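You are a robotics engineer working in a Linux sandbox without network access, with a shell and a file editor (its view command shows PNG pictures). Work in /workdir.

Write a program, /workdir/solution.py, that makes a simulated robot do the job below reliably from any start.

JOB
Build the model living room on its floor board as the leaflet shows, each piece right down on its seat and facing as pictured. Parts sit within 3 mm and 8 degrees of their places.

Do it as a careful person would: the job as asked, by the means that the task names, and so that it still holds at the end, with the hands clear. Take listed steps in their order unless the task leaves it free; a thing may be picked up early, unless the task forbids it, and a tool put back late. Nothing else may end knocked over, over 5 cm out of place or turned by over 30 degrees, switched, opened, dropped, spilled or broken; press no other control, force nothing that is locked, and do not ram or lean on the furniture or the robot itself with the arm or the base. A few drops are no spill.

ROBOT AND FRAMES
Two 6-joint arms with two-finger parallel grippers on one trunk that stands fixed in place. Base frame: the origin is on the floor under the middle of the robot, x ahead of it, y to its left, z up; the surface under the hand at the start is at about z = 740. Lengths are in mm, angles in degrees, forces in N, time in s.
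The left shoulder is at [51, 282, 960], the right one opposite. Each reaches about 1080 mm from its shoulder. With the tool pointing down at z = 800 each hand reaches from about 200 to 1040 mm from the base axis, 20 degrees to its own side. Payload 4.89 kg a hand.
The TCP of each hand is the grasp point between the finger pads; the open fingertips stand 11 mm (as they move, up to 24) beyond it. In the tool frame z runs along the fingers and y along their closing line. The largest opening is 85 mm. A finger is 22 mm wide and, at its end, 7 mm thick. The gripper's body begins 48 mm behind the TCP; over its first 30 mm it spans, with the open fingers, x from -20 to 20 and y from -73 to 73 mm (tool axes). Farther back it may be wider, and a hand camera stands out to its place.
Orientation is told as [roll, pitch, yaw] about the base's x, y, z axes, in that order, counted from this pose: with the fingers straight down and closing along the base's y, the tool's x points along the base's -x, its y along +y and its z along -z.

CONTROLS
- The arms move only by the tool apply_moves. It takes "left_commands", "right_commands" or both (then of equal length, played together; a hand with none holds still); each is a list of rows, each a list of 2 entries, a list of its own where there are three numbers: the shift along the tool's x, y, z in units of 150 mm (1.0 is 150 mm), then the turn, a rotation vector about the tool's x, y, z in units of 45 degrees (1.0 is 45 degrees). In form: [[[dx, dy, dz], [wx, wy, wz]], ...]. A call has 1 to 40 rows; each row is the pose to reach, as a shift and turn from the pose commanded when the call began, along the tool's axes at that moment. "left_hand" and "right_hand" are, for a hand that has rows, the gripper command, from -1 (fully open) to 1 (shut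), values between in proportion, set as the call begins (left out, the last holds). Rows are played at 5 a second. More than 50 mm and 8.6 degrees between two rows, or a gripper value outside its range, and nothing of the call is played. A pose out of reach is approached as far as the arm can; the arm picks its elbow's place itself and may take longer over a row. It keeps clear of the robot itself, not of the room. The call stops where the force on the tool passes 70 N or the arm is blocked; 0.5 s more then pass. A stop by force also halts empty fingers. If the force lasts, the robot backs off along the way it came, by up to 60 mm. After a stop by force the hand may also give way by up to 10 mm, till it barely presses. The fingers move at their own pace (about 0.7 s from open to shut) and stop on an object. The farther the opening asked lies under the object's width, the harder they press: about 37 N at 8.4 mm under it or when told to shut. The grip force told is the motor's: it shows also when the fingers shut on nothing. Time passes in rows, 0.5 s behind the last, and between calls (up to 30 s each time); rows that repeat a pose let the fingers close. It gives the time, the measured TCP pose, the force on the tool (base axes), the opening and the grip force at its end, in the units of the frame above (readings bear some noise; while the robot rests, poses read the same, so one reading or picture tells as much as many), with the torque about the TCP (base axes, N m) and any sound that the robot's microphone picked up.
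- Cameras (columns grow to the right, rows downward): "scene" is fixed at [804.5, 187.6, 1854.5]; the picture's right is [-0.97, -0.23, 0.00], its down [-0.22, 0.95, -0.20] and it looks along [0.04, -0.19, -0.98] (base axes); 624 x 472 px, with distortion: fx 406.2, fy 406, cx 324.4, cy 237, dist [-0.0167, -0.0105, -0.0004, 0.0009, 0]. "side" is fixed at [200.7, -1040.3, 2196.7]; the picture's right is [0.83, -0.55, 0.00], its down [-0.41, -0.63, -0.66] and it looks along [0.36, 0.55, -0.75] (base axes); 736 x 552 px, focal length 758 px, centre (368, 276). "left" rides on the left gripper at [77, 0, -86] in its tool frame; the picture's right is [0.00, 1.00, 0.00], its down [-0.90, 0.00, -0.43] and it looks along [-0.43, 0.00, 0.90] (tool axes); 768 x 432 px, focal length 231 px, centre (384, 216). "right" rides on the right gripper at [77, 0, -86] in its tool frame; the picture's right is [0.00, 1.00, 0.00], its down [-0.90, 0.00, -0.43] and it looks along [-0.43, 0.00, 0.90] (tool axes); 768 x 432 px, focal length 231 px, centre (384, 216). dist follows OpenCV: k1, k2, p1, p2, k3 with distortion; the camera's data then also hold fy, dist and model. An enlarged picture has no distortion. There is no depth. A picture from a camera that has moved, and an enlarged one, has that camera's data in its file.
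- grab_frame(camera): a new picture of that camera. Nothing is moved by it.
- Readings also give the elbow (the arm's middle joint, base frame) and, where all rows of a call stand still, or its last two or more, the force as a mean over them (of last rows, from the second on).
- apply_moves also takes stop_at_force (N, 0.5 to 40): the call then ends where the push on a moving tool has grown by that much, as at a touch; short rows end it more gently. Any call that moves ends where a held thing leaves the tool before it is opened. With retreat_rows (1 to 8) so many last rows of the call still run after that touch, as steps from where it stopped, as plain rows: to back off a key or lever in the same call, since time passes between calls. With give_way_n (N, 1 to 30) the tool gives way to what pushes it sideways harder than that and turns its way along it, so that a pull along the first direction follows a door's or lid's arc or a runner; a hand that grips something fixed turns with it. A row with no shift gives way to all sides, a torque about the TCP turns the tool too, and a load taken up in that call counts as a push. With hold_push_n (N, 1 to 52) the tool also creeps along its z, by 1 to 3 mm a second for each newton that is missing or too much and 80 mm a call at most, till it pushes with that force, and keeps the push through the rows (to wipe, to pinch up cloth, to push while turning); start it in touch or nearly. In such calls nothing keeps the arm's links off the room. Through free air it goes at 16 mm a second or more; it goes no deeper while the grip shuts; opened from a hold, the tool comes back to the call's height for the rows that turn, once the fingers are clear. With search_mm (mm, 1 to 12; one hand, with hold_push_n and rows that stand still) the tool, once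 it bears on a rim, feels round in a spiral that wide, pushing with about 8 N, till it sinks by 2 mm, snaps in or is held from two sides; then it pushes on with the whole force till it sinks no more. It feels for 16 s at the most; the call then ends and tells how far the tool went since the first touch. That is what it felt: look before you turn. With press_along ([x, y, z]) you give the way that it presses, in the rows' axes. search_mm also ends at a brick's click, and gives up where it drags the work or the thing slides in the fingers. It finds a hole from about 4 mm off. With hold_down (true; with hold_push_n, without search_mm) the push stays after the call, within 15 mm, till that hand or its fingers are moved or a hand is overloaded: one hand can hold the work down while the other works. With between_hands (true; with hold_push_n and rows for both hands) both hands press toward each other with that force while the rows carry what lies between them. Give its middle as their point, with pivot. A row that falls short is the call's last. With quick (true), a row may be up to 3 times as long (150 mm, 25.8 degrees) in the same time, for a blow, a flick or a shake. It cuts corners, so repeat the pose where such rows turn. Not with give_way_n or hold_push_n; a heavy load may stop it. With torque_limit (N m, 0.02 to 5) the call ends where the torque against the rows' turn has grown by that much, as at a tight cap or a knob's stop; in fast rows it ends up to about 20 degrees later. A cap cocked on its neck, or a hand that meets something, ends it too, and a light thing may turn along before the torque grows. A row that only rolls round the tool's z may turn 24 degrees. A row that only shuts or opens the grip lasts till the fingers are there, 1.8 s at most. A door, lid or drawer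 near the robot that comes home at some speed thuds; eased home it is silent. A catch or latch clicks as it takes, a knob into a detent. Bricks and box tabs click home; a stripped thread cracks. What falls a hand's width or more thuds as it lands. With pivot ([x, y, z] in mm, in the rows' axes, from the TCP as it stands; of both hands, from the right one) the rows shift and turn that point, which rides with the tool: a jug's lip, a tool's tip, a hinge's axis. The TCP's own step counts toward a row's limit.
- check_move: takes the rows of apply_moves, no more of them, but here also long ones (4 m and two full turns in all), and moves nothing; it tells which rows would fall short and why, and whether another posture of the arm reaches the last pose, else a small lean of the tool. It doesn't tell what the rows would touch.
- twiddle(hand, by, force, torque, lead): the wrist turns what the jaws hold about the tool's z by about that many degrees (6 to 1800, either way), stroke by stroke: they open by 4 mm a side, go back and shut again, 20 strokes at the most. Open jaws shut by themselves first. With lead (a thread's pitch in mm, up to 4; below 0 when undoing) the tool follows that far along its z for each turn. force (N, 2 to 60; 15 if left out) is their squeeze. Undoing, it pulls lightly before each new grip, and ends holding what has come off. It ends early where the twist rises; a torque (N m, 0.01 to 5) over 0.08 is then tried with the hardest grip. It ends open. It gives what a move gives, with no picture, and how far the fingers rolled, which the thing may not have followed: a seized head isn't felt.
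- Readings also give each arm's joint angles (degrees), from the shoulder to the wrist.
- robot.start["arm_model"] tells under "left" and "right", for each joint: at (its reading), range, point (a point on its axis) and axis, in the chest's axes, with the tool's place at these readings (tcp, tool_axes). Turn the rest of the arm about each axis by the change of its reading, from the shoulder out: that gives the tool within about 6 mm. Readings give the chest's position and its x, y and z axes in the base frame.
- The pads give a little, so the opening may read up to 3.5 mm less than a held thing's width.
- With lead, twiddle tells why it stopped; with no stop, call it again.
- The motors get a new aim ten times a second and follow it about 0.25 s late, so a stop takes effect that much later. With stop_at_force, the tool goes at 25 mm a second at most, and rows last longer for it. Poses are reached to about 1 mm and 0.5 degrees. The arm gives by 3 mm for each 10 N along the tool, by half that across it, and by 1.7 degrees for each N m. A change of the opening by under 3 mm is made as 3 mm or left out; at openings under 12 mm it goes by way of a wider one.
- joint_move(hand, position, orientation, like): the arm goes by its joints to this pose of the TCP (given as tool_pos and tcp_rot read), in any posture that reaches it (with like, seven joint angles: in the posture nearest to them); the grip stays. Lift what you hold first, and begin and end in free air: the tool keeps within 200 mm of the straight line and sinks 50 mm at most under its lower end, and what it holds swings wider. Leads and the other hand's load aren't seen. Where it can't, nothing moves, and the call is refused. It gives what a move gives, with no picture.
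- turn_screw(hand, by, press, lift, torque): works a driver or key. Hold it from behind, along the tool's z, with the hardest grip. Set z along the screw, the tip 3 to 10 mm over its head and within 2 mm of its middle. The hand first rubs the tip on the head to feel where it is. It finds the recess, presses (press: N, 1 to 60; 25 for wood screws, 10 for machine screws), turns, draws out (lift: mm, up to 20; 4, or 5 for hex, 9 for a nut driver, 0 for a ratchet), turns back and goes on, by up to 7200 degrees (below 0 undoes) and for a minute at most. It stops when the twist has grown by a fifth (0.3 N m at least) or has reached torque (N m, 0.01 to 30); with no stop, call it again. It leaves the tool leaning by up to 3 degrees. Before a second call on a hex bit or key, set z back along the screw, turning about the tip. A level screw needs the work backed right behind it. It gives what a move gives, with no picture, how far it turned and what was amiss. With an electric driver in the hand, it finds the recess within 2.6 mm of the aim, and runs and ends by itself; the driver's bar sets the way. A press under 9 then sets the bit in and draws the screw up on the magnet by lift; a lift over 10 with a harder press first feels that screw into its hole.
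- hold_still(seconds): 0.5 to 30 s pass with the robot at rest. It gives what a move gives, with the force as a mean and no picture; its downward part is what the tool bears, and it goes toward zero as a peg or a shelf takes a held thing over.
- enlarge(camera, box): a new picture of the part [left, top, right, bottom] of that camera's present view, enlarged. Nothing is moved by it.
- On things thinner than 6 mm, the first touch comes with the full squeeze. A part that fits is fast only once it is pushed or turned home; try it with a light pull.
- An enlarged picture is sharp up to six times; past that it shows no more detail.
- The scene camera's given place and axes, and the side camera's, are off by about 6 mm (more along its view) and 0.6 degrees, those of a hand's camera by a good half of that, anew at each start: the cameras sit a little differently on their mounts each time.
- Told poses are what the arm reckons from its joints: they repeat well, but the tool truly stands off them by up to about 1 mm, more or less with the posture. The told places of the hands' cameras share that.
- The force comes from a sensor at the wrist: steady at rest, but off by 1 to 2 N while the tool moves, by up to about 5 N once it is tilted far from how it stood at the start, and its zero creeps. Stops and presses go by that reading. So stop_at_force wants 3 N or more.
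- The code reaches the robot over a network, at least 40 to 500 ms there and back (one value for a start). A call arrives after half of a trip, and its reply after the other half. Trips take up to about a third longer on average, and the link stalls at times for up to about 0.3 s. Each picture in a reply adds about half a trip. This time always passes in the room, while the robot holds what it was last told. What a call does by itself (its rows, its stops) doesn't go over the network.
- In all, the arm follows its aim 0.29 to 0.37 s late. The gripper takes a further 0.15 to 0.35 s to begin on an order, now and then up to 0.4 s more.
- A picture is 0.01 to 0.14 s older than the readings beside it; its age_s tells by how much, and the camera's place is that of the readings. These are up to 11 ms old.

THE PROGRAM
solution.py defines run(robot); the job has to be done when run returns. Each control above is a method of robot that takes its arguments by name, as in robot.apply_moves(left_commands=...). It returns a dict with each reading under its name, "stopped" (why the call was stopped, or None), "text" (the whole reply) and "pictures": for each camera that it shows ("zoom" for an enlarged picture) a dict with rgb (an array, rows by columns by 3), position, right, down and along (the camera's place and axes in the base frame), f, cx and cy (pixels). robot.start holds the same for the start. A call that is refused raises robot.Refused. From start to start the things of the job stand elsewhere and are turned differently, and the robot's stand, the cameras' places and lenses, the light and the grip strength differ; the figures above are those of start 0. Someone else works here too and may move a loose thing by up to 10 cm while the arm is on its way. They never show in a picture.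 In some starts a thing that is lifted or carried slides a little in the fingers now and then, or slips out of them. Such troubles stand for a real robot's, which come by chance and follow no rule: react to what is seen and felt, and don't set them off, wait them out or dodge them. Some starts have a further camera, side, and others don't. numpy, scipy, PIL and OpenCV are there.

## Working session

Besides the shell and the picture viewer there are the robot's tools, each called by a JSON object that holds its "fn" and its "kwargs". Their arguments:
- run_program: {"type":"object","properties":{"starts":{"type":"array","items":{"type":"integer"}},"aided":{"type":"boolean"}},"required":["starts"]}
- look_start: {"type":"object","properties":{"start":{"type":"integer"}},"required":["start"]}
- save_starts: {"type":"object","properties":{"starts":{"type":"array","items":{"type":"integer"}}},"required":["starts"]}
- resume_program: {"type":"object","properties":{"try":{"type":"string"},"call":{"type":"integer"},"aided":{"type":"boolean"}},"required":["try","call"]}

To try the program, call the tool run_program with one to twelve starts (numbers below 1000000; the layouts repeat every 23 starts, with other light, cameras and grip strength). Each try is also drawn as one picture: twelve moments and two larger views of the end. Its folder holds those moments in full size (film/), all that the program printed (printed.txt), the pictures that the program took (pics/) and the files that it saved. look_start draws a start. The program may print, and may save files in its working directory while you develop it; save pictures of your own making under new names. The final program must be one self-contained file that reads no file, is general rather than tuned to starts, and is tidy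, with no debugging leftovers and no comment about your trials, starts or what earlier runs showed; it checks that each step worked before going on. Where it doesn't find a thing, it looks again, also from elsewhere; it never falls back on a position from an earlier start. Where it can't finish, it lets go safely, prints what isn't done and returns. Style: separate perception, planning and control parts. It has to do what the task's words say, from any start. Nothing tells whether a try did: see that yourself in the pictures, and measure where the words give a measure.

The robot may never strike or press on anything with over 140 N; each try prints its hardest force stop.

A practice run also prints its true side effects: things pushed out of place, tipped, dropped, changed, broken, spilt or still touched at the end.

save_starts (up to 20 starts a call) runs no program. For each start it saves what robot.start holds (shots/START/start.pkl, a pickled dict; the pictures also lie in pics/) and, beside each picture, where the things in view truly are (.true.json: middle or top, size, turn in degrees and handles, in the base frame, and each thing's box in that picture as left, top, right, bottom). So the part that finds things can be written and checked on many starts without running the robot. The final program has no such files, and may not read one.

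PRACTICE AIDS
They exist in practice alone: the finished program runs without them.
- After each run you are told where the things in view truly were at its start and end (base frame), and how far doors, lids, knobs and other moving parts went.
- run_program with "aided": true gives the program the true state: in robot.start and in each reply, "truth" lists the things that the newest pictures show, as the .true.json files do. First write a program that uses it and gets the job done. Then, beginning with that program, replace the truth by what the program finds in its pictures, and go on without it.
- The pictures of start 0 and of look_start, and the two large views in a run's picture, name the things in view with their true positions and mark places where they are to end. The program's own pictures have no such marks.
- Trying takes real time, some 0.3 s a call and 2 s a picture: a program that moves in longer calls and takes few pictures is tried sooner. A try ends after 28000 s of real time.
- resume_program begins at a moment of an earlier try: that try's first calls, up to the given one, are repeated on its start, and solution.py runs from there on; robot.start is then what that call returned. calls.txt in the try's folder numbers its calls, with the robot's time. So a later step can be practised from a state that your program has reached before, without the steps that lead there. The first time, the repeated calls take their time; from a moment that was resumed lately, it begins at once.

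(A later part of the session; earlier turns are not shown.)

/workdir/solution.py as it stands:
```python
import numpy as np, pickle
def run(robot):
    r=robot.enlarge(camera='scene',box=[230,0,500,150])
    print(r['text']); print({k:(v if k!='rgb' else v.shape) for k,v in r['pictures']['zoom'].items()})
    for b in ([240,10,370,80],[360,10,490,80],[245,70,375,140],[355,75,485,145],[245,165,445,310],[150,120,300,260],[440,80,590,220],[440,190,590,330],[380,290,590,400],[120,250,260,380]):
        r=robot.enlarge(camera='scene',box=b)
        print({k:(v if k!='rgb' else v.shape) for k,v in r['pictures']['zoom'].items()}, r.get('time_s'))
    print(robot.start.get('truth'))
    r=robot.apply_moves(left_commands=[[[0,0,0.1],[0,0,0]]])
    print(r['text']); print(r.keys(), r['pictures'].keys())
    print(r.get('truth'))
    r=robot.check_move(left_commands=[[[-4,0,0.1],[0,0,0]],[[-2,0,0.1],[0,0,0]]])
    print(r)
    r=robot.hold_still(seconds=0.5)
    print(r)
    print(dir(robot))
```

{"fn": "run_program", "kwargs": {"starts": [4], "aided": true}}

```text
start 4: the program ran to its end; ended at 5 s after 14 calls; force stops 0; side effects: none; picture: runs/003_start4/film.png
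truly, at the start (base frame, mm): model window wall middle [1027.0, 179.0, 797.0], turned -90.0 degrees; model fireplace wall middle [1115.0, -383.0, 797.0], turned -88.0 degrees; model sofa base middle [657.0, 212.0, 759.0], turned -116.0 degrees; model sofa arm middle [925.0, 352.0, 753.0], turned -62.0 degrees; model seat cushion middle [855.0, 212.0, 746.0], turned -83.0 degrees; model sofa arm middle [778.0, 302.0, 753.0], turned -76.0 degrees; model seat cushion middle [923.0, 184.0, 746.0], turned -91.0 degrees; model sofa back middle [970.0, 205.0, 761.0], turned -92.0 degrees; model coffee table middle [643.0, -227.0, 760.0], turned -126.0 degrees; model sideboard middle [979.0, -356.0, 775.0], turned -84.0 degrees; model armchair middle [641.0, -482.0, 766.0], turned -99.0 degrees; model trunk middle [942.0, -501.0, 755.0], turned -87.0 degrees; model pouffe middle [847.0, -317.0, 755.0], turned -102.0 degrees; model side table middle [819.0, -396.0, 762.0], turned -63.0 degrees; model tree middle [729.0, -444.0, 772.0], turned -129.0 degrees; model lamp stand middle [924.0, -313.0, 788.0], turned -92.0 degrees
truly, at the end (base frame, mm): model window wall middle [1027.0, 179.0, 797.0], turned -90.0 degrees; model fireplace wall middle [1115.0, -383.0, 797.0], turned -88.0 degrees; model sofa base middle [657.0, 212.0, 759.0], turned -116.0 degrees; model sofa arm middle [925.0, 352.0, 753.0], turned -62.0 degrees; model seat cushion middle [855.0, 212.0, 746.0], turned -83.0 degrees; model sofa arm middle [778.0, 302.0, 753.0], turned -76.0 degrees; model seat cushion middle [923.0, 184.0, 746.0], turned -91.0 degrees; model sofa back middle [970.0, 205.0, 761.0], turned -92.0 degrees; model coffee table middle [643.0, -227.0, 760.0], turned -126.0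 degrees; model sideboard middle [979.0, -356.0, 775.0], turned -84.0 degrees; model armchair middle [641.0, -482.0, 766.0], turned -99.0 degrees; model trunk middle [942.0, -501.0, 755.0], turned -87.0 degrees; model pouffe middle [847.0, -317.0, 755.0], turned -102.0 degrees; model side table middle [819.0, -396.0, 762.0], turned -63.0 degrees; model tree middle [729.0, -444.0, 772.0], turned -129.0 degrees; model lamp stand middle [924.0, -313.0, 788.0], turned -92.0 degrees
sofa base', 'centre': [657.0, 212.0, 759.0], 'size': [154.0, 58.0, 39.0], 'yaw': -116.0, 'tilt': 0, 'foot_top_z': [740.0, 779.0]}, {'name': 'model sofa arm', 'centre': [925.0, 352.0, 753.0], 'size': [15.0, 58.0, 26.0], 'yaw': -62.0, 'tilt': 0, 'foot_top_z': [740.0, 766.0]}, {'name': 'model seat cushion', 'centre': [855.0, 212.0, 746.0], 'size': [59.0, 42.0, 13.0], 'yaw': -83.0, 'tilt': 0, 'foot_top_z': [740.0, 753.0]}, {'name': 'model sofa arm', 'centre': [778.0, 302.0, 753.0], 'size': [15.0, 58.0, 26.0], 'yaw': -76.0, 'tilt': 0, 'foot_top_z': [740.0, 766.0]}, {'name': 'model seat cushion', 'centre': [923.0, 184.0, 746.0], 'size': [59.0, 42.0, 13.0], 'yaw': -91.0, 'tilt': 0, 'foot_top_z': [740.0, 753.0]}, {'name': 'model sofa back', 'centre': [970.0, 205.0, 761.0], 'size': [120.0, 14.0, 42.0], 'yaw': -92.0, 'tilt': 0, 'foot_top_z': [740.0, 782.0]}, {'name': 'model coffee table', 'centre': [643.0, -227.0, 760.0], 'size': [100.0, 52.0, 40.0], 'yaw': -126.0, 'tilt': 0, 'foot_top_z': [740.0, 780.0]}, {'name': 'model sideboard', 'centre': [979.0, -356.0, 775.0], 'size': [108.0, 32.0, 70.0], 'yaw': -84.0, 'tilt': 0, 'foot_top_z': [740.0, 810.0]}, {'name': 'model armchair', 'centre': [641.0, -482.0, 766.0], 'size': [56.0, 55.0, 53.0], 'yaw': -99.0, 'tilt': 0, 'foot_top_z': [740.0, 793.0]}, {'name': 'model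 trunk', 'centre': [942.0, -501.0, 755.0], 'size': [50.0, 30.0, 31.0], 'yaw': -87.0, 'tilt': 0, 'foot_top_z': [740.0, 771.0]}, {'name': 'model pouffe', 'centre': [847.0, -317.0, 755.0], 'size': [40.0, 40.0, 31.0], 'yaw': -102.0, 'tilt': 0, 'foot_top_z': [740.0, 771.0]}, {'name': 'model side table', 'centre': [819.0, -396.0, 762.0], 'size': [40.0, 40.0, 45.0], 'yaw': -63.0, 'tilt': 0, 'foot_top_z': [740.0, 785.0]}, {'name': 'model tree', 'centre': [729.0, -444.0, 772.0], 'size': [28.0, 28.0, 64.0], 'yaw': -129.0, 'tilt': 0, 'foot_top_z': [740.0, 804.0]}, {'name': 'model lamp stand', 'centre': [924.0, -313.0, 788.0], 'size': [34.0, 34.0, 97.0], 'yaw': -92.0, 'tilt': 0, 'foot_top_z': [740.0, 837.0]}], 'pictures': {}}
['Refused', '__class__', '__delattr__', '__dict__', '__dir__', '__doc__', '__eq__', '__firstlineno__', '__format__', '__ge__', '__getattr__', '__getattribute__', '__getstate__', '__gt__', '__hash__', '__init__', '__init_subclass__', '__le__', '__lt__', '__module__', '__ne__', '__new__', '__reduce__', '__reduce_ex__', '__repr__', '__setattr__', '__sizeof__', '__static_attributes__', '__str__', '__subclasshook__', '__weakref__', '_answer', '_n', 'start']
```

```bash
cd /workdir && ls -R runs/003_start4 | head -70; cut -c1-900 runs/003_start4/printed.txt | head -70; cat runs/003_start4/calls.txt
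```

```text
runs/003_start4:
calls.txt
film
film.png
pics
printed.txt
solution.py

runs/003_start4/film:
00_0s.png
01_0s.png
02_0s.png
03_5s.png
04_5s.png
05_5s.png
06_5s.png
07_5s.png
08_5s.png
09_5s.png
10_5s.png
11_5s.png

runs/003_start4/pics:
000_left.json
000_left.png
000_right.json
000_right.png
000_scene.json
000_scene.png
000_side.json
000_side.png
001_zoom.json
001_zoom.png
002_zoom.json
002_zoom.png
003_zoom.json
003_zoom.png
004_zoom.json
004_zoom.png
005_zoom.json
005_zoom.png
006_zoom.json
006_zoom.png
007_zoom.json
007_zoom.png
008_zoom.json
008_zoom.png
009_zoom.json
009_zoom.png
010_zoom.json
010_zoom.png
011_zoom.json
011_zoom.png
2.30 times; it has an f, cx and cy of its own
{'position': array([ 715.2,  -34.5, 1858.3]), 'right': array([ 0.0206, -0.9998,  0.    ]), 'down': array([-0.9907, -0.0204, -0.1344]), 'along': array([ 0.1344,  0.0028, -0.9909]), 'f': 1248.0, 'cx': 218.3, 'cy': 576.0, 'age_s': 0.103, 'rgb': (471, 624, 3)}
{'position': array([ 715.2,  -34.5, 1858.3]), 'right': array([ 0.0206, -0.9998,  0.    ]), 'down': array([-0.9907, -0.0204, -0.1344]), 'along': array([ 0.1344,  0.0028, -0.9909]), 'f': 2596.4, 'cx': 405.7, 'cy': 1157.3, 'age_s': 0.097, 'rgb': (471, 624, 3)} None
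{'position': array([ 715.2,  -34.5, 1858.3]), 'right': array([ 0.0206, -0.9998,  0.    ]), 'down': array([-0.9907, -0.0204, -0.1344]), 'along': array([ 0.1344,  0.0028, -0.9909]), 'f': 2593.1, 'cx': -170.3, 'cy': 1156.5, 'age_s': 0.091, 'rgb': (471, 624, 3)} None
{'position': array([ 715.2,  -34.5, 1858.3]), 'right': array([ 0.0206, -0.9998,  0.    ]), 'down': array([-0.9907, -0.0204, -0.1344]), 'along': array([ 0.1344,  0.0028, -0.9909]), 'f': 2599.8, 'cx': 381.5, 'cy': 869.2, 'age_s': 0.075, 'rgb': (471, 624, 3)} None
{'position': array([ 715.2,  -34.5, 1858.3]), 'right': array([ 0.0206, -0.9998,  0.    ]), 'down': array([-0.9907, -0.0204, -0.1344]), 'along': array([ 0.1344,  0.0028, -0.9909]), 'f': 2598.1, 'cx': -146.8, 'cy': 844.9, 'age_s': 0.049, 'rgb': (471, 624, 3)} None
{'position': array([ 715.2,  -34.5, 1858.3]), 'right': array([ 0.0206, -0.9998,  0.    ]), 'down': array([-0.9907, -0.0204, -0.1344]), 'along': array([ 0.1344,  0.0028, -0.9909]), 'f': 1691.8, 'cx': 247.7, 'cy': 233.9, 'age_s': 0.063, 'rgb': (471, 624, 3)} None
{'position': array([ 715.2,  -34.5, 1858.3]), 'right': array([ 0.0206, -0.9998,  0.    ]), 'down': array([-0.9907, -0.0204, -0.1344]), 'along': array([ 0.1344,  0.0028, -0.9909]), 'f': 1818.9, 'cx': 646.1, 'cy': 393.6, 'age_s': 0.057, 'rgb': (471, 624, 3)} None
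{'position': array([ 715.2,  -34.5, 1858.3]), 'right': array([ 0.0206, -0.9998,  0.    ]), 'down': array([-0.9907, -0.0204, -0.1344]), 'along': array([ 0.1344,  0.0028, -0.9909]), 'f': 1814.5, 'cx': -327.7, 'cy': 528.0, 'age_s': 0.098, 'rgb': (471, 624, 3)} None
{'position': array([ 715.2,  -34.5, 1858.3]), 'right': array([ 0.0206, -0.9998,  0.    ]), 'down': array([-0.9907, -0.0204, -0.1344]), 'along': array([ 0.1344,  0.0028, -0.9909]), 'f': 1816.8, 'cx': -328.0, 'cy': 157.7, 'age_s': 0.045, 'rgb': (471, 624, 3)} None
{'position': array([ 715.2,  -34.5, 1858.3]), 'right': array([ 0.0206, -0.9998,  0.    ]), 'down': array([-0.9907, -0.0204, -0.1344]), 'along': array([ 0.1344,  0.0028, -0.9909]), 'f': 1601.1, 'cx': -164.1, 'cy': -85.0, 'age_s': 0.106, 'rgb': (471, 624, 3)} None
{'position': array([ 715.2,  -34.5, 1858.3]), 'right': array([ 0.0206, -0.9998,  0.    ]), 'down': array([-0.9907, -0.0204, -0.1344]), 'along': array([ 0.1344,  0.0028, -0.9909]), 'f': 1954.2, 'cx': 798.0, 'cy': -47.1, 'age_s': 0.054, 'rgb': (471, 624, 3)} None
[{'name': 'model window wall', 'centre': [1027.0, 179.0, 797.0], 'size': [212.0, 20.0, 115.0], 'yaw': -90.0, 'tilt': 0, 'foot_top_z': [740.0, 855.0]}, {'name': 'model fireplace wall', 'centre': [1115.0, -383.0, 797.0], 'size': [132.0, 27.0, 115.0], 'yaw': -88.0, 'tilt': 0, 'foot_top_z': [740.0, 855.0]}, {'name': 'model sofa base', 'centre': [657.0, 212.0, 759.0], 'size': [154.0, 58.0, 39.0], 'yaw': -116.0, 'tilt': 0, 'foot_top_z': [740.0, 779.0]}, {'name': 'model sofa arm', 'centre': [925.0, 352.0, 753.0], 'size': [15.0, 58.0, 26.0], 'yaw': -62.0, 'tilt': 0, 'foot_top_z': [740.0, 766.0]}, {'name': 'model seat cushion', 'centre': [855.0, 212.0, 746.0], 'size': [59.0, 42.0, 13.0], 'yaw': -83.0, 'tilt': 0, 'foot_top_z': [740.0, 753.0]}, {'name':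 'model sofa arm', 'centre': [778.0, 302.0, 753.0], 'size': [15.0, 58.0, 26.0], 'yaw': -76.0, 'tilt': 0, 'foot_top_z': [740.0, 766.0]}, {'name': 'mo
time_s: 3.9
left_tool_pos: [609.5, 232.5, 1054.9]
left_tcp_rot: [0.0, 0.0, 0.0]
left_contact_force: [-0.1, 0.3, 0.1]
left_wrist_torque: [-0.04, -0.03, 0.01]
left_finger_gap: 85.2
left_grip_force: 0.0
left_joint angles: [5.5, 11.0, 0.0, 90.8, 101.8, 90.0, 5.5]
left_elbow: [139.9, 404.8, 1376.9]
right_tool_pos: [582.4, -253.0, 1016.3]
right_tcp_rot: [0.0, 0.0, 0.0]
right_contact_force: [-0.1, 0.1, 0.0]
right_wrist_torque: [-0.01, -0.01, 0.01]
right_finger_gap: 85.2
right_grip_force: 0.2
right_joint angles: [3.6, 8.1, 0.0, 100.1, 108.2, 90.0, 3.6]
right_elbow: [119.2, -408.9, 1380.9]
left joints allow a turn about the tool's z of: [180.0, -170.0]
chest position: [0.1, -0.1, 960.1]
chest axes: [[1.0, 0.0, 0.0], [0.0, 1.0, 0.0], [0.0, 0.0, 1.0]]
dict_keys(['stopped', 'text', 'time_s', 'left_tool_pos', 'left_tcp_rot', 'left_contact_force', 'left_wrist_torque', 'left_finger_gap', 'left_grip_force', 'left_joint angles', 'left_elbow', 'right_tool_pos', 'right_tcp_rot', 'right_contact_force', 'right_wrist_torque', 'right_finger_gap', 'right_grip_force', 'right_joint angles', 'right_elbow', "left joints allow a turn about the tool's z of", 'chest position', 'chest axes', 'truth', 'pictures']) dict_keys([])
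[{'name': 'model window wall', 'centre': [1027.0, 179.0, 797.0], 'size': [212.0, 20.0, 115.0], 'yaw': -90.0, 'tilt': 0, 'foot_top_z': [740.0, 855.0]}, {'name': 'model fireplace wall', 'centre': [1115.0, -383.0, 797.0], 'size': [132.0, 27.0, 115.0], 'yaw': -88.0, 'tilt': 0, 'foot_top_z': [740.0, 855.0]}, {'name': 'model sofa base', 'centre': [657.0, 212.0, 759.0], 'size': [154.0, 58.0, 39.0], 'yaw': -116.0, 'tilt': 0, 'foot_top_z': [740.0, 779.0]}, {'name': 'model sofa arm', 'centre': [925.0, 352.0, 753.0], 'size': [15.0, 58.0, 26.0], 'yaw': -62.0, 'tilt': 0, 'foot_top_z': [740.0, 766.0]}, {'name': 'model seat cushion', 'centre': [855.0, 212.0, 746.0], 'size': [59.0, 42.0, 13.0], 'yaw': -83.0, 'tilt': 0, 'foot_top_z': [740.0, 753.0]}, {'name': 'model sofa arm', 'centre': [778.0, 302.0, 753.0], 'size': [15.0, 58.0, 26.0], 'yaw': -76.0, 'tilt': 0, 'foot_top_z': [740.0, 766.0]}, {'name': 'mo
{'stopped': None, 'text': 'left hand would fall short: row 1, 2 (row 1: joint 3 at its end (1 is at the shoulder); short by 311.0 mm and 0.0 degrees; no clear posture reaches the last pose from here; it does with the tool turned by [0.0, -15.0, 0.0] degrees about the base axes)', 'left hand would fall short': 'row 1, 2 (row 1: joint 3 at its end (1 is at the shoulder); short by 311.0 mm and 0.0 degrees; no clear posture reaches the last pose from here; it does with the tool turned by [0.0, -15.0, 0.0] degrees about the base axes)', 'truth': [{'name': 'model window wall', 'centre': [1027.0, 179.0, 797.0], 'size': [212.0, 20.0, 115.0], 'yaw': -90.0, 'tilt': 0, 'foot_top_z': [740.0, 855.0]}, {'name': 'model fireplace wall', 'centre': [1115.0, -383.0, 797.0], 'size': [132.0, 27.0, 115.0], 'yaw': -88.0, 'tilt': 0, 'foot_top_z': [740.0, 855.0]}, {'name': 'model sofa base', 'centre': [657.0, 21
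{'stopped': None, 'text': 'time_s: 5.2\nleft_tool_pos: [609.4, 232.6, 1055.0]\nleft_tcp_rot: [0.0, 0.0, 0.0]\nleft_contact_force: [-0.1, -0.5, -0.2]\nleft_mean force: [-0.42, 0.16, -0.04]\nleft_wrist_torque: [0.07, -0.03, 0.02]\nleft_finger_gap: 85.2\nleft_grip_force: 0.0\nleft_joint angles: [5.5, 11.0, 0.0, 90.8, 101.8, 90.0, 5.5]\nleft_elbow: [139.9, 404.8, 1376.9]\nright_tool_pos: [582.4, -253.0, 1016.3]\nright_tcp_rot: [0.0, 0.0, 0.0]\nright_contact_force: [0.0, -0.1, 0.0]\nright_mean force: [-0.16, -0.09, 0.12]\nright_wrist_torque: [0.01, 0.0, 0.0]\nright_finger_gap: 85.2\nright_grip_force: 0.0\nright_joint angles: [3.6, 8.1, 0.0, 100.1, 108.2, 90.0, 3.6]\nright_elbow: [119.2, -408.9, 1380.9]\nchest position: [0.1, -0.1, 960.1]\nchest axes: [[1.0, 0.0, 0.0], [0.0, 1.0, 0.0], [0.0, 0.0, 1.0]]', 'time_s': 5.2, 'left_tool_pos': [609.4, 232.6, 1055.0], 'left_tcp_rot': [0.0, 0.0, 0.0], '
['Refused', '__class__', '__delattr__', '__dict__', '__dir__', '__doc__', '__eq__', '__firstlineno__', '__format__', '__ge__', '__getattr__', '__getattribute__', '__getstate__', '__gt__', '__hash__', '__init__', '__init_subclass__', '__le__', '__lt__', '__module__', '__ne__', '__new__', '__reduce__', '__reduce_ex__', '__repr__', '__setattr__', '__sizeof__', '__static_attributes__', '__str__', '__subclasshook__', '__weakref__', '_answer', '_n', 'start']
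1 0.1 s enlarge
2 0.4 s enlarge
3 0.7 s enlarge
4 0.9 s enlarge
5 1.2 s enlarge
6 1.4 s enlarge
7 1.7 s enlarge
8 1.9 s enlarge
9 2.2 s enlarge
10 2.5 s enlarge
11 2.8 s enlarge
12 3.9 s apply_moves
13 4.1 s check_move
14 5.2 s hold_still
```

```bash
cd /workdir && cat > mont.py <<'EOF'
import sys
from PIL import Image, ImageDraw
def mont(files,out,cols=2,scale=1.0,rot=0,label=True):
    ims=[Image.open(f).convert('RGB') for f in files]
    if rot: ims=[i.rotate(rot,expand=True) for i in ims]
    ims=[i.resize((int(i.width*scale),int(i.height*scale)),Image.LANCZOS) for i in ims]
    w=max(i.width for i in ims);h=max(i.height for i in ims)
    rows=(len(ims)+cols-1)//cols
    W=Image.new('RGB',(w*cols,h*rows))
    for k,i in enumerate(ims):
        if label: ImageDraw.Draw(i).text((2,2),files[k].split('/')[-1],fill=(255,0,255))
        W.paste(i,(w*(k%cols),h*(k//cols)))
    W.save(out)
if __name__=='__main__':
    mont(sys.argv[5:],sys.argv[1],int(sys.argv[2]),float(sys.argv[3]),int(sys.argv[4]))
EOF
python3 mont.py tmp/a.png 2 1.3 0 runs/003_start4/pics/00[2-5]_zoom.png; python3 mont.py tmp/b.png 3 1 0 runs/003_start4/pics/00[6-9]_zoom.png runs/003_start4/pics/01?_zoom.png
```

```text
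(no output)
```

View /workdir/tmp/a.png

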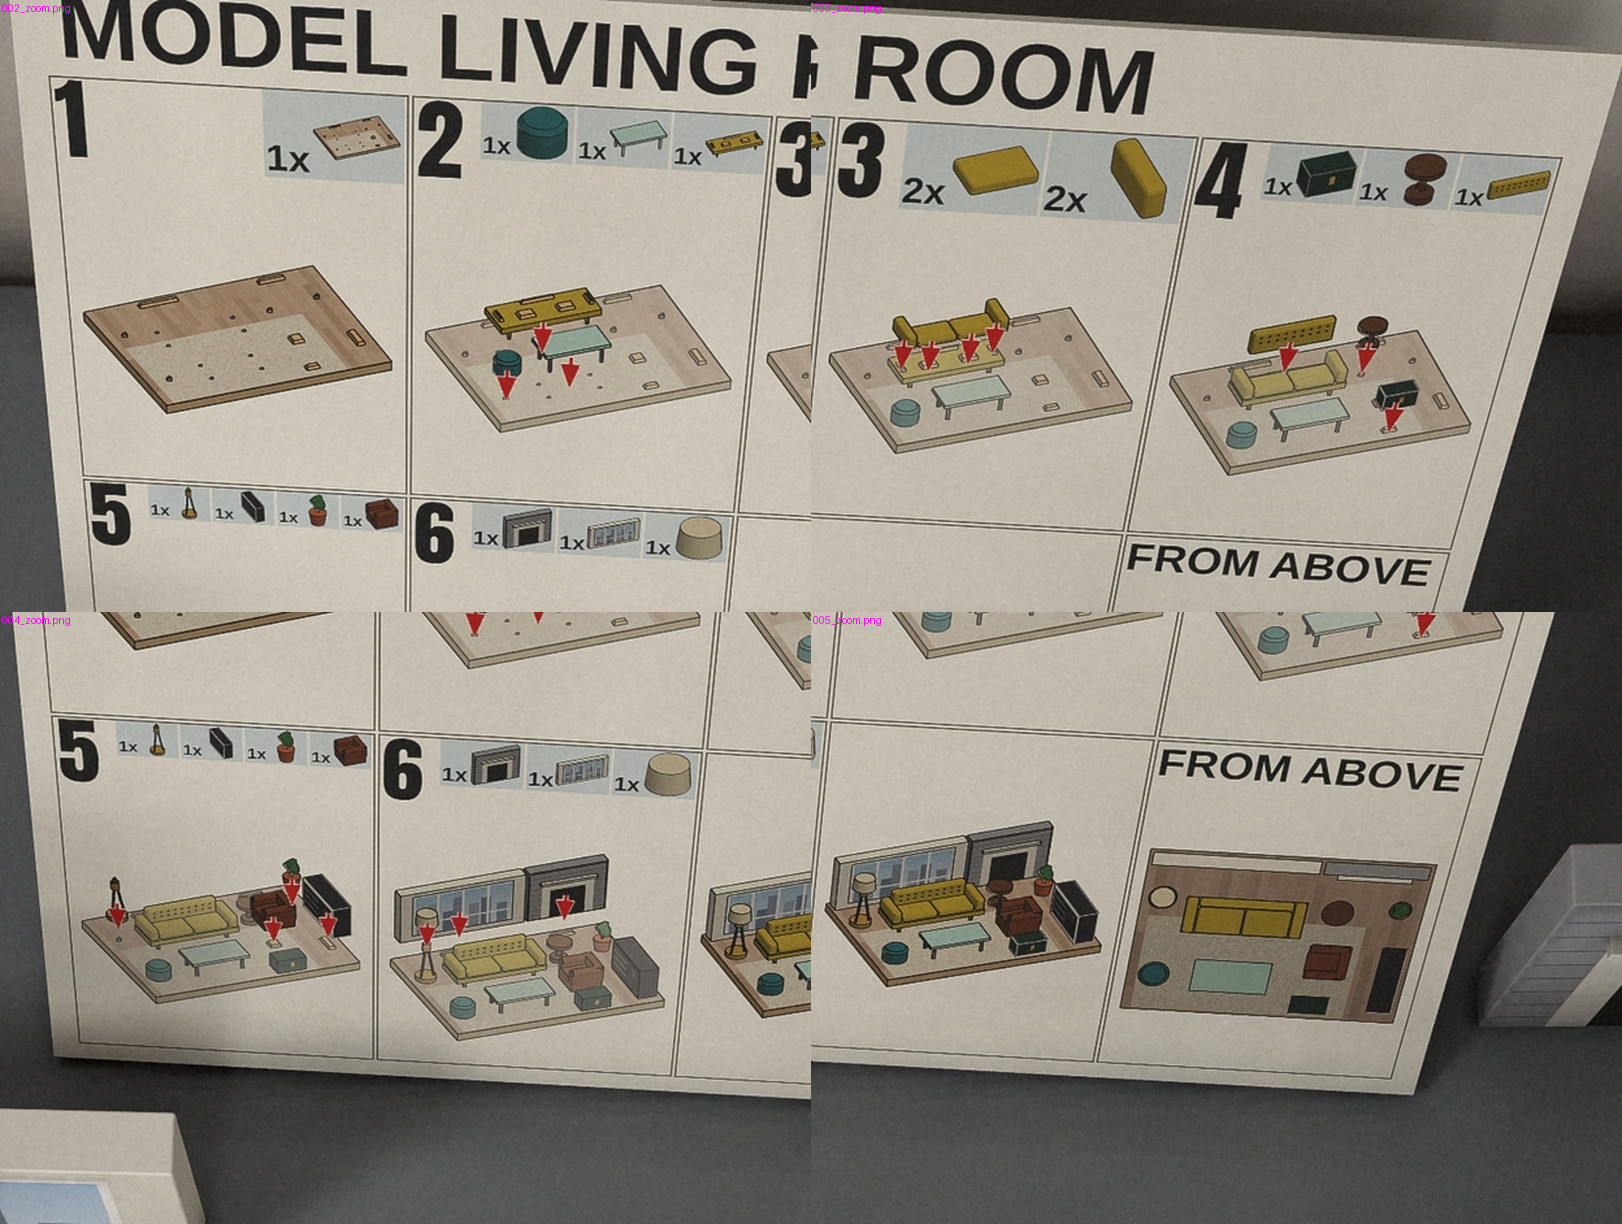

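View /workdir/tmp/b.png

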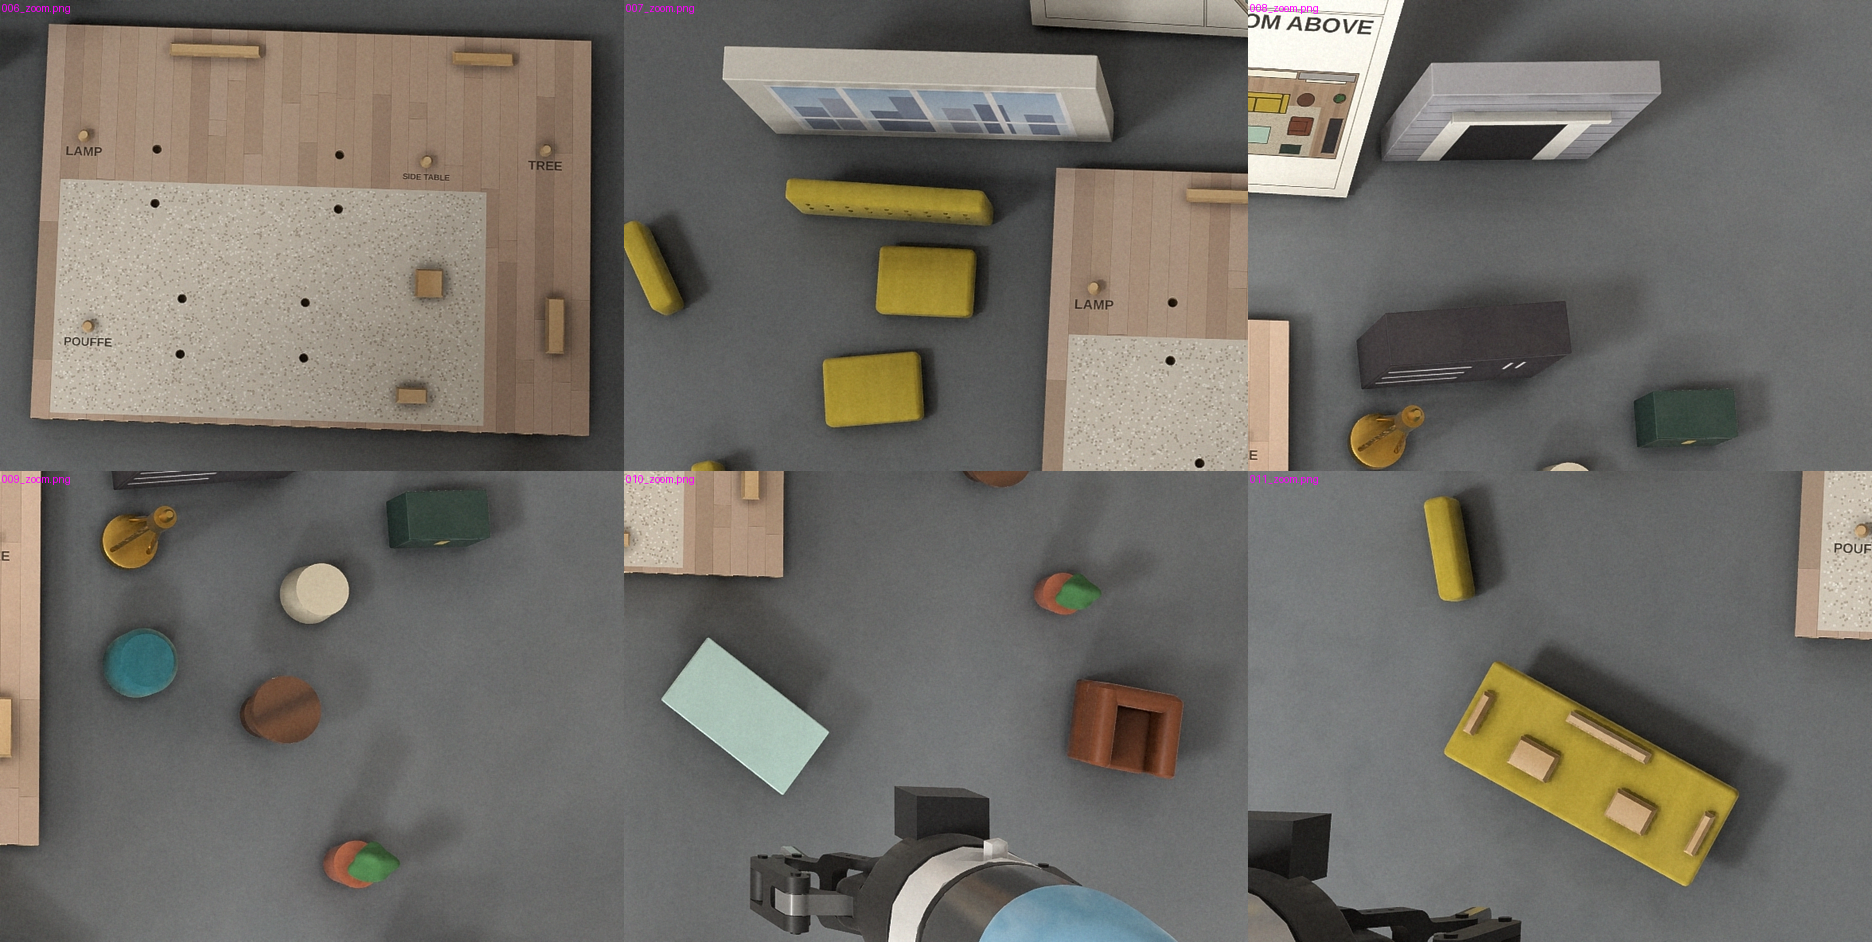

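```bash
cd /workdir && cat > util.py <<'EOF'
import pickle,json,glob
import numpy as np, cv2
from PIL import Image
def truth(s):
    th={}
    for f in glob.glob(f'/workdir/shots/{s}/pics/*.true.json'):
        for t in json.load(open(f))['things']:
            th[(t['name'],tuple(t['centre']))]=t
    return list(th.values())
def start(s): return pickle.load(open(f'/workdir/shots/{s}/start.pkl','rb'))
def load(p):
    p=p.replace('.png','').replace('.json','')
    d=json.load(open(p+'.json'))
    d={k:(np.array(v) if isinstance(v,list) else v) for k,v in d.items()}
    d['rgb']=np.array(Image.open(p+'.png').convert('RGB'))
    return d
def proj(c,P):
    P=np.asarray(P,float)-c['position']
    z=P@c['along']; x=P@c['right']/z; y=P@c['down']/z
    if 'dist' in c:
        k1,k2,p1,p2,k3=c['dist']; r=x*x+y*y; g=1+k1*r+k2*r*r+k3*r**3
        x,y=x*g+2*p1*x*y+p2*(r+2*x*x), y*g+p1*(r+2*y*y)+2*p2*x*y
    return np.stack([c['f']*x+c['cx'],c.get('fy',c['f'])*y+c['cy']],-1)
def ortho(c,x0,x1,y0,y1,z,res):
    X,Y=np.meshgrid(np.arange(x1,x0,-res),np.arange(y1,y0,-res),indexing='ij')
    uv=proj(c,np.stack([X,Y,np.full_like(X,z)],-1)).astype(np.float32)
    return cv2.remap(c['rgb'],uv[...,0]-.5,uv[...,1]-.5,cv2.INTER_CUBIC)
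EOF
python3 -c "
from util import *
from collections import defaultdict
D=defaultdict(list)
for s in range(26):
    for t in truth(s): D[t['name']].append(t['centre'][:2]+[t['yaw']]+t['size']+t['foot_top_z'])
for k,v in D.items():
    v=np.array(v); print(k,v.min(0),v.max(0))
for s in (0,23,1,24): print([ (t['centre'][:2],t['yaw']) for t in sorted(truth(s),key=lambda t:t['name'])][:5])
ims=[ortho(start(s)['pictures']['scene'],540.,1320,-620.,480,752,3.) for s in range(25)]
Image.fromarray(np.vstack([np.hstack(ims[i*5:i*5+5]) for i in range(5)])).save('tmp/a.png')
"
```

```text
model window wall [1023.  134. -121.  212.   20.  115.  740.  855.] [1120.  370.  -61.  212.   20.  115.  740.  855.]
model fireplace wall [1034. -420. -118.  132.   27.  115.  740.  855.] [1115. -297.  -64.  132.   27.  115.  740.  855.]
model sofa base [ 627.  141. -129.  154.   58.   39.  740.  779.] [750. 269. -61. 154.  58.  39. 740. 779.]
model sofa arm [ 724.  179. -123.   15.   58.   26.  740.  766.] [942. 416. -56.  15.  58.  26. 740. 766.]
model seat cushion [ 753.  153. -126.   59.   42.   13.  740.  753.] [969. 325. -63.  59.  42.  13. 740. 753.]
model sofa back [ 910.  205. -118.  120.   14.   42.  740.  782.] [1027.  456.  -57.  120.   14.   42.  740.  782.]
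model coffee table [ 632. -387. -126.  100.   52.   40.  740.  780.] [ 771. -215.  -56.  100.   52.   40.  740.  780.]
model sideboard [ 960. -384. -104.  108.   32.   70.  740.  810.] [ 987. -276.  -72.  108.   32.   70.  740.  810.]
model armchair [ 628. -517. -120.   56.   55.   53.  740.  793.] [ 772. -360.  -64.   56.   55.   53.  740.  793.]
model trunk [ 849. -543. -128.   50.   30.   31.  740.  771.] [1064. -373.  -54.   50.   30.   31.  740.  771.]
model pouffe [ 730. -342. -121.   40.   40.   31.  740.  771.] [ 856. -205.  -57.   40.   40.   31.  740.  771.]
model side table [ 732. -426. -130.   40.   40.   45.  740.  785.] [ 852. -275.  -61.   40.   40.   45.  740.  785.]
model tree [ 729. -520. -129.   28.   28.   64.  740.  804.] [ 965. -356.  -54.   28.   28.   64.  740.  804.]
model lamp stand [ 854. -354. -115.   34.   34.   97.  740.  837.] [ 927. -258.  -71.   34.   34.   97.  740.  837.]
[([644.0, -389.0], -66.0), ([669.0, -215.0], -67.0), ([1091.0, -386.0], -114.0), ([881.0, -331.0], -100.0), ([819.0, -306.0], -102.0)]
[([644.0, -389.0], -66.0), ([669.0, -215.0], -67.0), ([1091.0, -386.0], -114.0), ([881.0, -331.0], -100.0), ([819.0, -306.0], -102.0)]
[([664.0, -361.0], -94.0), ([660.0, -230.0], -56.0), ([1069.0, -388.0], -70.0), ([881.0, -311.0], -87.0), ([772.0, -342.0], -78.0)]
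[([664.0, -360.0], -94.0), ([660.0, -229.0], -56.0), ([1069.0, -388.0], -70.0), ([881.0, -311.0], -87.0), ([772.0, -342.0], -78.0)]
```

View /workdir/tmp/a.png

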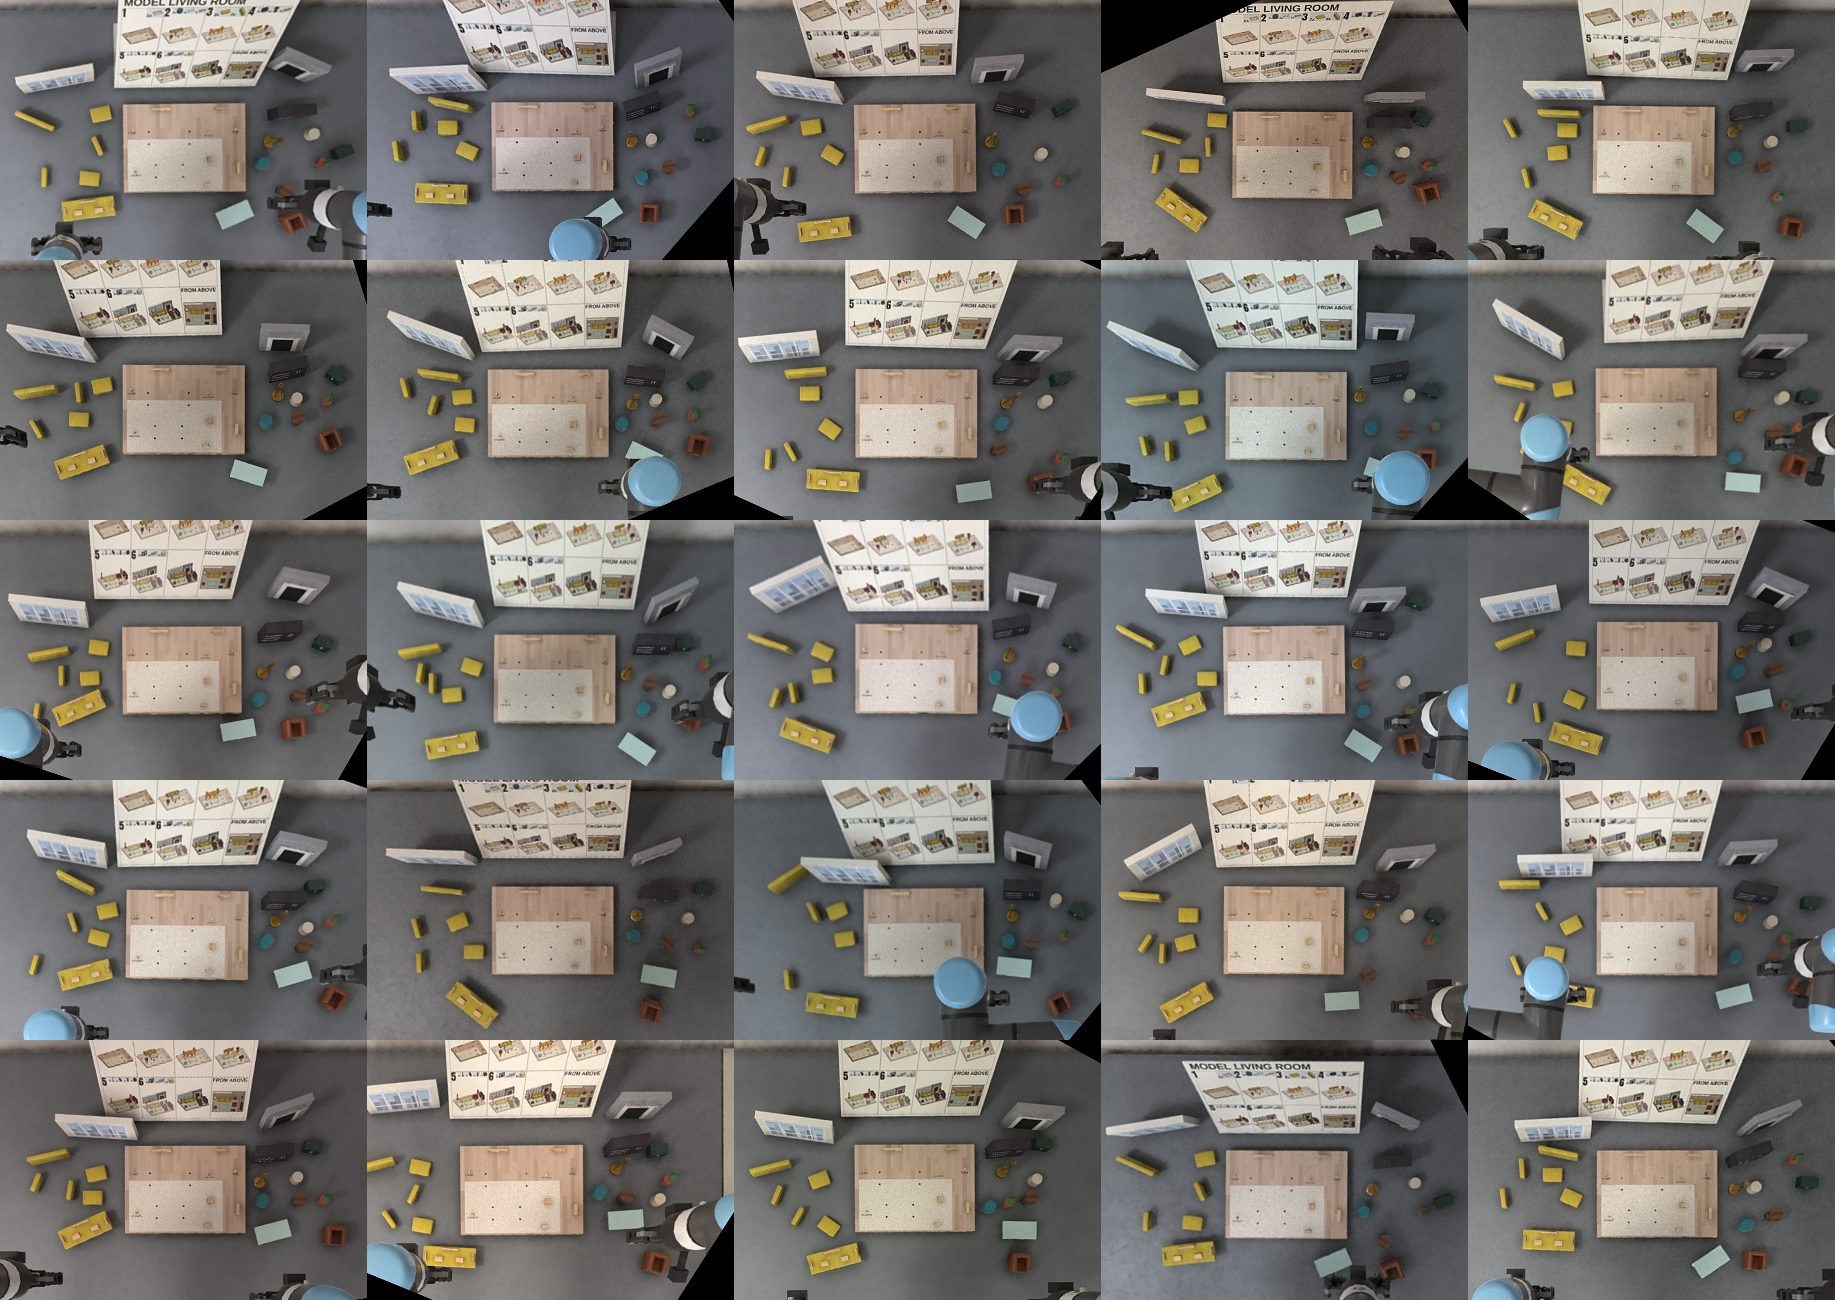

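```bash
cd /workdir && mkdir -p dev && cat > dev/kin.py <<'EOF'
import numpy as np
from scipy.spatial.transform import Rotation as Rot
DOWN=np.diag([-1.,1.,-1.])
SIDE={'left':1.,'right':-1.}
def rot(axis,deg):
    v=np.eye(3)['xyz'.index(axis)] if isinstance(axis,str) else np.asarray(axis,float)/np.linalg.norm(axis)
    return Rot.from_rotvec(v*np.radians(deg)).as_matrix()
def pose(p=(0,0,0),R=np.eye(3)):
    T=np.eye(4);T[:3,:3]=R;T[:3,3]=p;return T
def inv(T): return pose(-T[:3,:3].T@T[:3,3],T[:3,:3].T)
def ik(hand,T):
    s=SIDE[hand]; z=T[:3,2]
    d=T[:3,3]-242*z-np.array([60,420*s,960.])
    rho=np.hypot(d[0],d[1])
    if rho<150: return None,-1e3
    a=np.arctan2(d[1],d[0])+np.arcsin(134*s/rho)
    e=np.array([np.cos(a),np.sin(a),0]); l=np.array([-e[1],e[0],0])
    u=np.cross(z,l); u/=np.linalg.norm(u)
    c=d-100*u; r,h=c@e,c[2]; D=np.hypot(r,h)
    slack=817-D
    D=min(D,816.999)
    q3=np.arccos((D*D-425**2-392**2)/(2*425*392))
    q2=np.arctan2(r,h)-np.arctan2(392*np.sin(q3),425+392*np.cos(q3))
    q4=q2+q3+np.arctan2(u[2],u@e)
    q5=np.pi/2+s*np.arcsin(z@l)
    q6=-s*np.arctan2(np.cross(-u,T[:3,0])@z,-u@T[:3,0])
    return np.degrees([-s*a,q2,q3,q4,q5,q6]),slack
def fk(hand,q):
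    s=SIDE[hand]; q1,q2,q3,q4,q5,q6=np.radians(q); a=-s*q1
    e=np.array([np.cos(a),np.sin(a),0]); l=np.array([-e[1],e[0],0]); k=np.array([0,0,1.])
    c=425*(np.sin(q2)*e+np.cos(q2)*k)+392*(np.sin(q2+q3)*e+np.cos(q2+q3)*k)
    el=q4-q2-q3; u=np.cos(el)*e+np.sin(el)*k
    b=s*(q5-np.pi/2); z=np.cos(b)*np.cross(l,u)+np.sin(b)*l
    x=-u*np.cos(q6)+np.cross(z,-u)*np.sin(-s*q6)
    return pose(np.array([60,420*s,960.])+c-134*s*l+100*u+242*z,np.stack([x,np.cross(z,x),z],1))
def told(r,h): return pose(r[h+'_tool_pos'],Rot.from_euler('xyz',r[h+'_tcp_rot'],degrees=True).as_matrix()@DOWN)
def tool(p,yaw=0,pitch=0,roll=0): return pose(p,rot('z',yaw)@rot('y',pitch)@rot('x',roll)@DOWN)
def between(A,B,mm=45,deg=8):
    w=Rot.from_matrix(B[:3,:3]@A[:3,:3].T).as_rotvec(); d=B[:3,3]-A[:3,3]
    n=max(1,int(np.ceil(max(np.linalg.norm(d)/mm,np.degrees(np.linalg.norm(w))/deg))))
    return [pose(A[:3,3]+d*t,Rot.from_rotvec(w*t).as_matrix()@A[:3,:3]) for t in np.arange(1,n+1)/n]
class Bot:
    def __init__(s,robot): s.robot=robot; s.r=robot.start; s.cmd={h:told(s.r,h) for h in SIDE}
    def T(s,h): return told(s.r,h)
    def q(s,h): return np.delete(s.r[h+'_joint angles'],2)
    def play(s,h,path,gap=None,**kw):
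        for i in range(0,len(path),40):
            A=inv(s.cmd[h]); rows=[]
            for P in path[i:i+40]:
                D=A@P; rows.append([(D[:3,3]/150).tolist(),(Rot.from_matrix(D[:3,:3]).as_rotvec(degrees=True)/45).tolist()])
            a={h+'_commands':rows}
            if gap is not None: a[h+'_hand']=float(np.clip(1-2*gap/85,-1,1))
            s.r=s.robot.apply_moves(**a,**kw)
            if s.r['stopped'] or kw.get('hold_push_n'):
                print('STOP',s.r['stopped']); s.cmd[h]=s.T(h); break
            s.cmd[h]=P
        return s.r
    def go(s,h,T,mm=45,deg=8,**kw): return s.play(h,between(s.cmd[h],T,mm,deg),**kw)
    def jgo(s,h,T,**kw):
        q0=ik(h,s.cmd[h])[0]; q1,sl=ik(h,T)
        assert sl>0 and abs(q1[5])<175,(q1,sl)
        n=2
        while True:
            P=[fk(h,q0+(q1-q0)*t) for t in np.linspace(0,1,n)]
            if all(len(between(a,b))==1 for a,b in zip(P,P[1:])): break
            n+=1
        return s.play(h,P[1:],**kw)
    def grip(s,h,gap): return s.play(h,[s.cmd[h]]*2,gap=gap)
    def err(s,h):
        D=s.T(h); C=s.cmd[h]
        return np.round(D[:3,3]-C[:3,3],2),np.round(Rot.from_matrix(D[:3,:3]@C[:3,:3].T).as_rotvec(degrees=True),2)
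    def cam(s,h):
        return s.T(h)@pose([77,0,-86],np.array([[0,1,0],[-.9026,0,-.4305],[-.4305,0,.9026]]).T)
    def zoom(s,h,P,k):
        c=inv(s.cam(h))@np.append(P,1); u=384+231.3*c[0]/c[2]; v=216+231.3*c[1]/c[2]
        w,hh=384/k,216/k; u=np.clip(u,w,768-w); v=np.clip(v,hh,432-hh)
        return s.robot.enlarge(camera=h,box=[float(u-w),float(v-hh),float(u+w),float(v+hh)])['pictures']['zoom']
EOF
cat > dev/t1.py <<'EOF'
import pickle
def run(robot):
    b=Bot(robot); log=[]
    for h in ('right','left'):
        s=SIDE[h]
        home=b.T(h)
        for (p,yaw,pitch) in (((820,-60,900),0,0),((760,-60,930),0,-15),((830,-20*1,900),-90 if s>0 else 90,0),((800,-60,900),60*s,0),((790,-60,900),-160*s,10),((800,-60,860),-175*s,35)):
            T=tool(p,yaw,pitch); print(h,ik(h,T))
            b.jgo(h,T); print(b.q(h),b.err(h))
            z=robot.grab_frame(camera=h)['pictures'][h]; log.append((h,b.T(h),z))
            z=b.zoom(h,[860,-30,752],2.0); log.append((h,b.T(h),z))
        b.jgo(h,tool((450,500*s,1050)))
    for box in ([245,165,445,310],[250,165,355,245],[340,165,445,245],[250,230,355,310],[340,230,445,310]):
        log.append(('scene',None,robot.enlarge(camera='scene',box=box)['pictures']['zoom']))
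    pickle.dump(log,open('log.pkl','wb'))
EOF
cat dev/kin.py dev/t1.py > solution.py; python3 -c "
from solution import *
from util import *
for s in range(3):
  d=start(s)
  for h in SIDE:
    print(ik(h,told(d,h)),d[h+'_joint angles'], np.abs(fk(h,ik(h,told(d,h))[0])-told(d,h)).max())
for h in SIDE:
  s=SIDE[h]
  for (p,yaw,pitch) in (((820,-60,900),0,0),((760,-60,930),0,-15),((830,-20*1,900),-90 if s>0 else 90,0),((800,-60,900),60*s,0),((790,-60,900),-160*s,10),((800,-60,860),-175*s,35)):
    T=tool(p,yaw,pitch);print(h,np.round(ik(h,T)[0]),ik(h,T)[1],np.abs(fk(h,ik(h,T)[0])-T).max())
"
```

```text
(array([  3.62490003,  16.14284974,  88.53747211, 104.68032185,
        90.        ,   3.62490003]), np.float64(231.5144619242261)) [3.6, 16.1, 0.0, 88.6, 104.8, 90.0, 3.6] 2.842170943040401e-14
(array([  1.35801942,  26.95814547,  79.67675086, 106.63489633,
        90.        ,   1.35801942]), np.float64(189.30666859128632)) [1.4, 27.0, 0.0, 79.6, 106.6, 90.0, 1.3] 1.1368683772161603e-13
(array([  0.24402412,  15.66417418,  92.47129878, 108.13547296,
        90.        ,   0.24402412]), np.float64(251.3837226362191)) [0.2, 15.7, 0.0, 92.5, 108.2, 90.0, 0.2] 2.2737367544323206e-13
(array([  4.39579674,   7.58791421, 102.98968436, 110.57759858,
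        90.        ,   4.39579674]), np.float64(307.69286053997575)) [4.4, 7.6, 0.0, 103.0, 110.6, 90.0, 4.4] 2.842170943040401e-14
(array([  5.73011441,  18.12905771,  86.42830638, 104.45786376,
        89.99001573,   5.73010574]), np.float64(221.1422070426538)) [5.7, 18.1, 0.0, 86.5, 104.5, 90.0, 5.7] 1.1368683772161603e-13
(array([  1.85628312,  -6.94485243, 107.18414363, 100.2392912 ,
        90.        ,   1.85628312]), np.float64(331.359011859495)) [1.9, -6.9, 0.0, 107.2, 100.2, 90.0, 1.9] 0.0
left [24. 70. 15. 85. 90. 24.] 7.432732050108257 1.1368683772161603e-13
left [ 27.  47.  59. 119.  97.  27.] 104.45399491456237 2.2737367544323206e-13
left [ 21.  65.  25.  90.  90. -69.] 19.29409093090021 1.1368683772161603e-13
left [24. 63. 28. 91. 90. 84.] 24.026485193057283 3.552713678800501e-14
left [  27.   56.   44.  107.   97. -134.] 59.20153615636718 2.2737367544323206e-13
left [  29.   54.   67.  151.  109. -151.] 136.18169498308941 1.1368683772161603e-13
right [ 16.  54.  46. 100.  90.  16.] 64.4532842477281 1.1368683772161603e-13
right [ 19.  38.  75. 128.  95.  18.] 169.02881655769716 2.2737367544323206e-13
right [ 19.  60.  35.  95.  90. -71.] 38.148120563191924 2.2737367544323206e-13
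right [ 17.  51.  52. 103.  90.  77.] 82.16647073100762 2.2737367544323206e-13
right [  19.   46.   64.  117.   96. -142.] 122.30947819205585 5.684341886080802e-14
right [  21.   46.   83.  162.  104. -158.] 205.27231281496586 1.1368683772161603e-13
```

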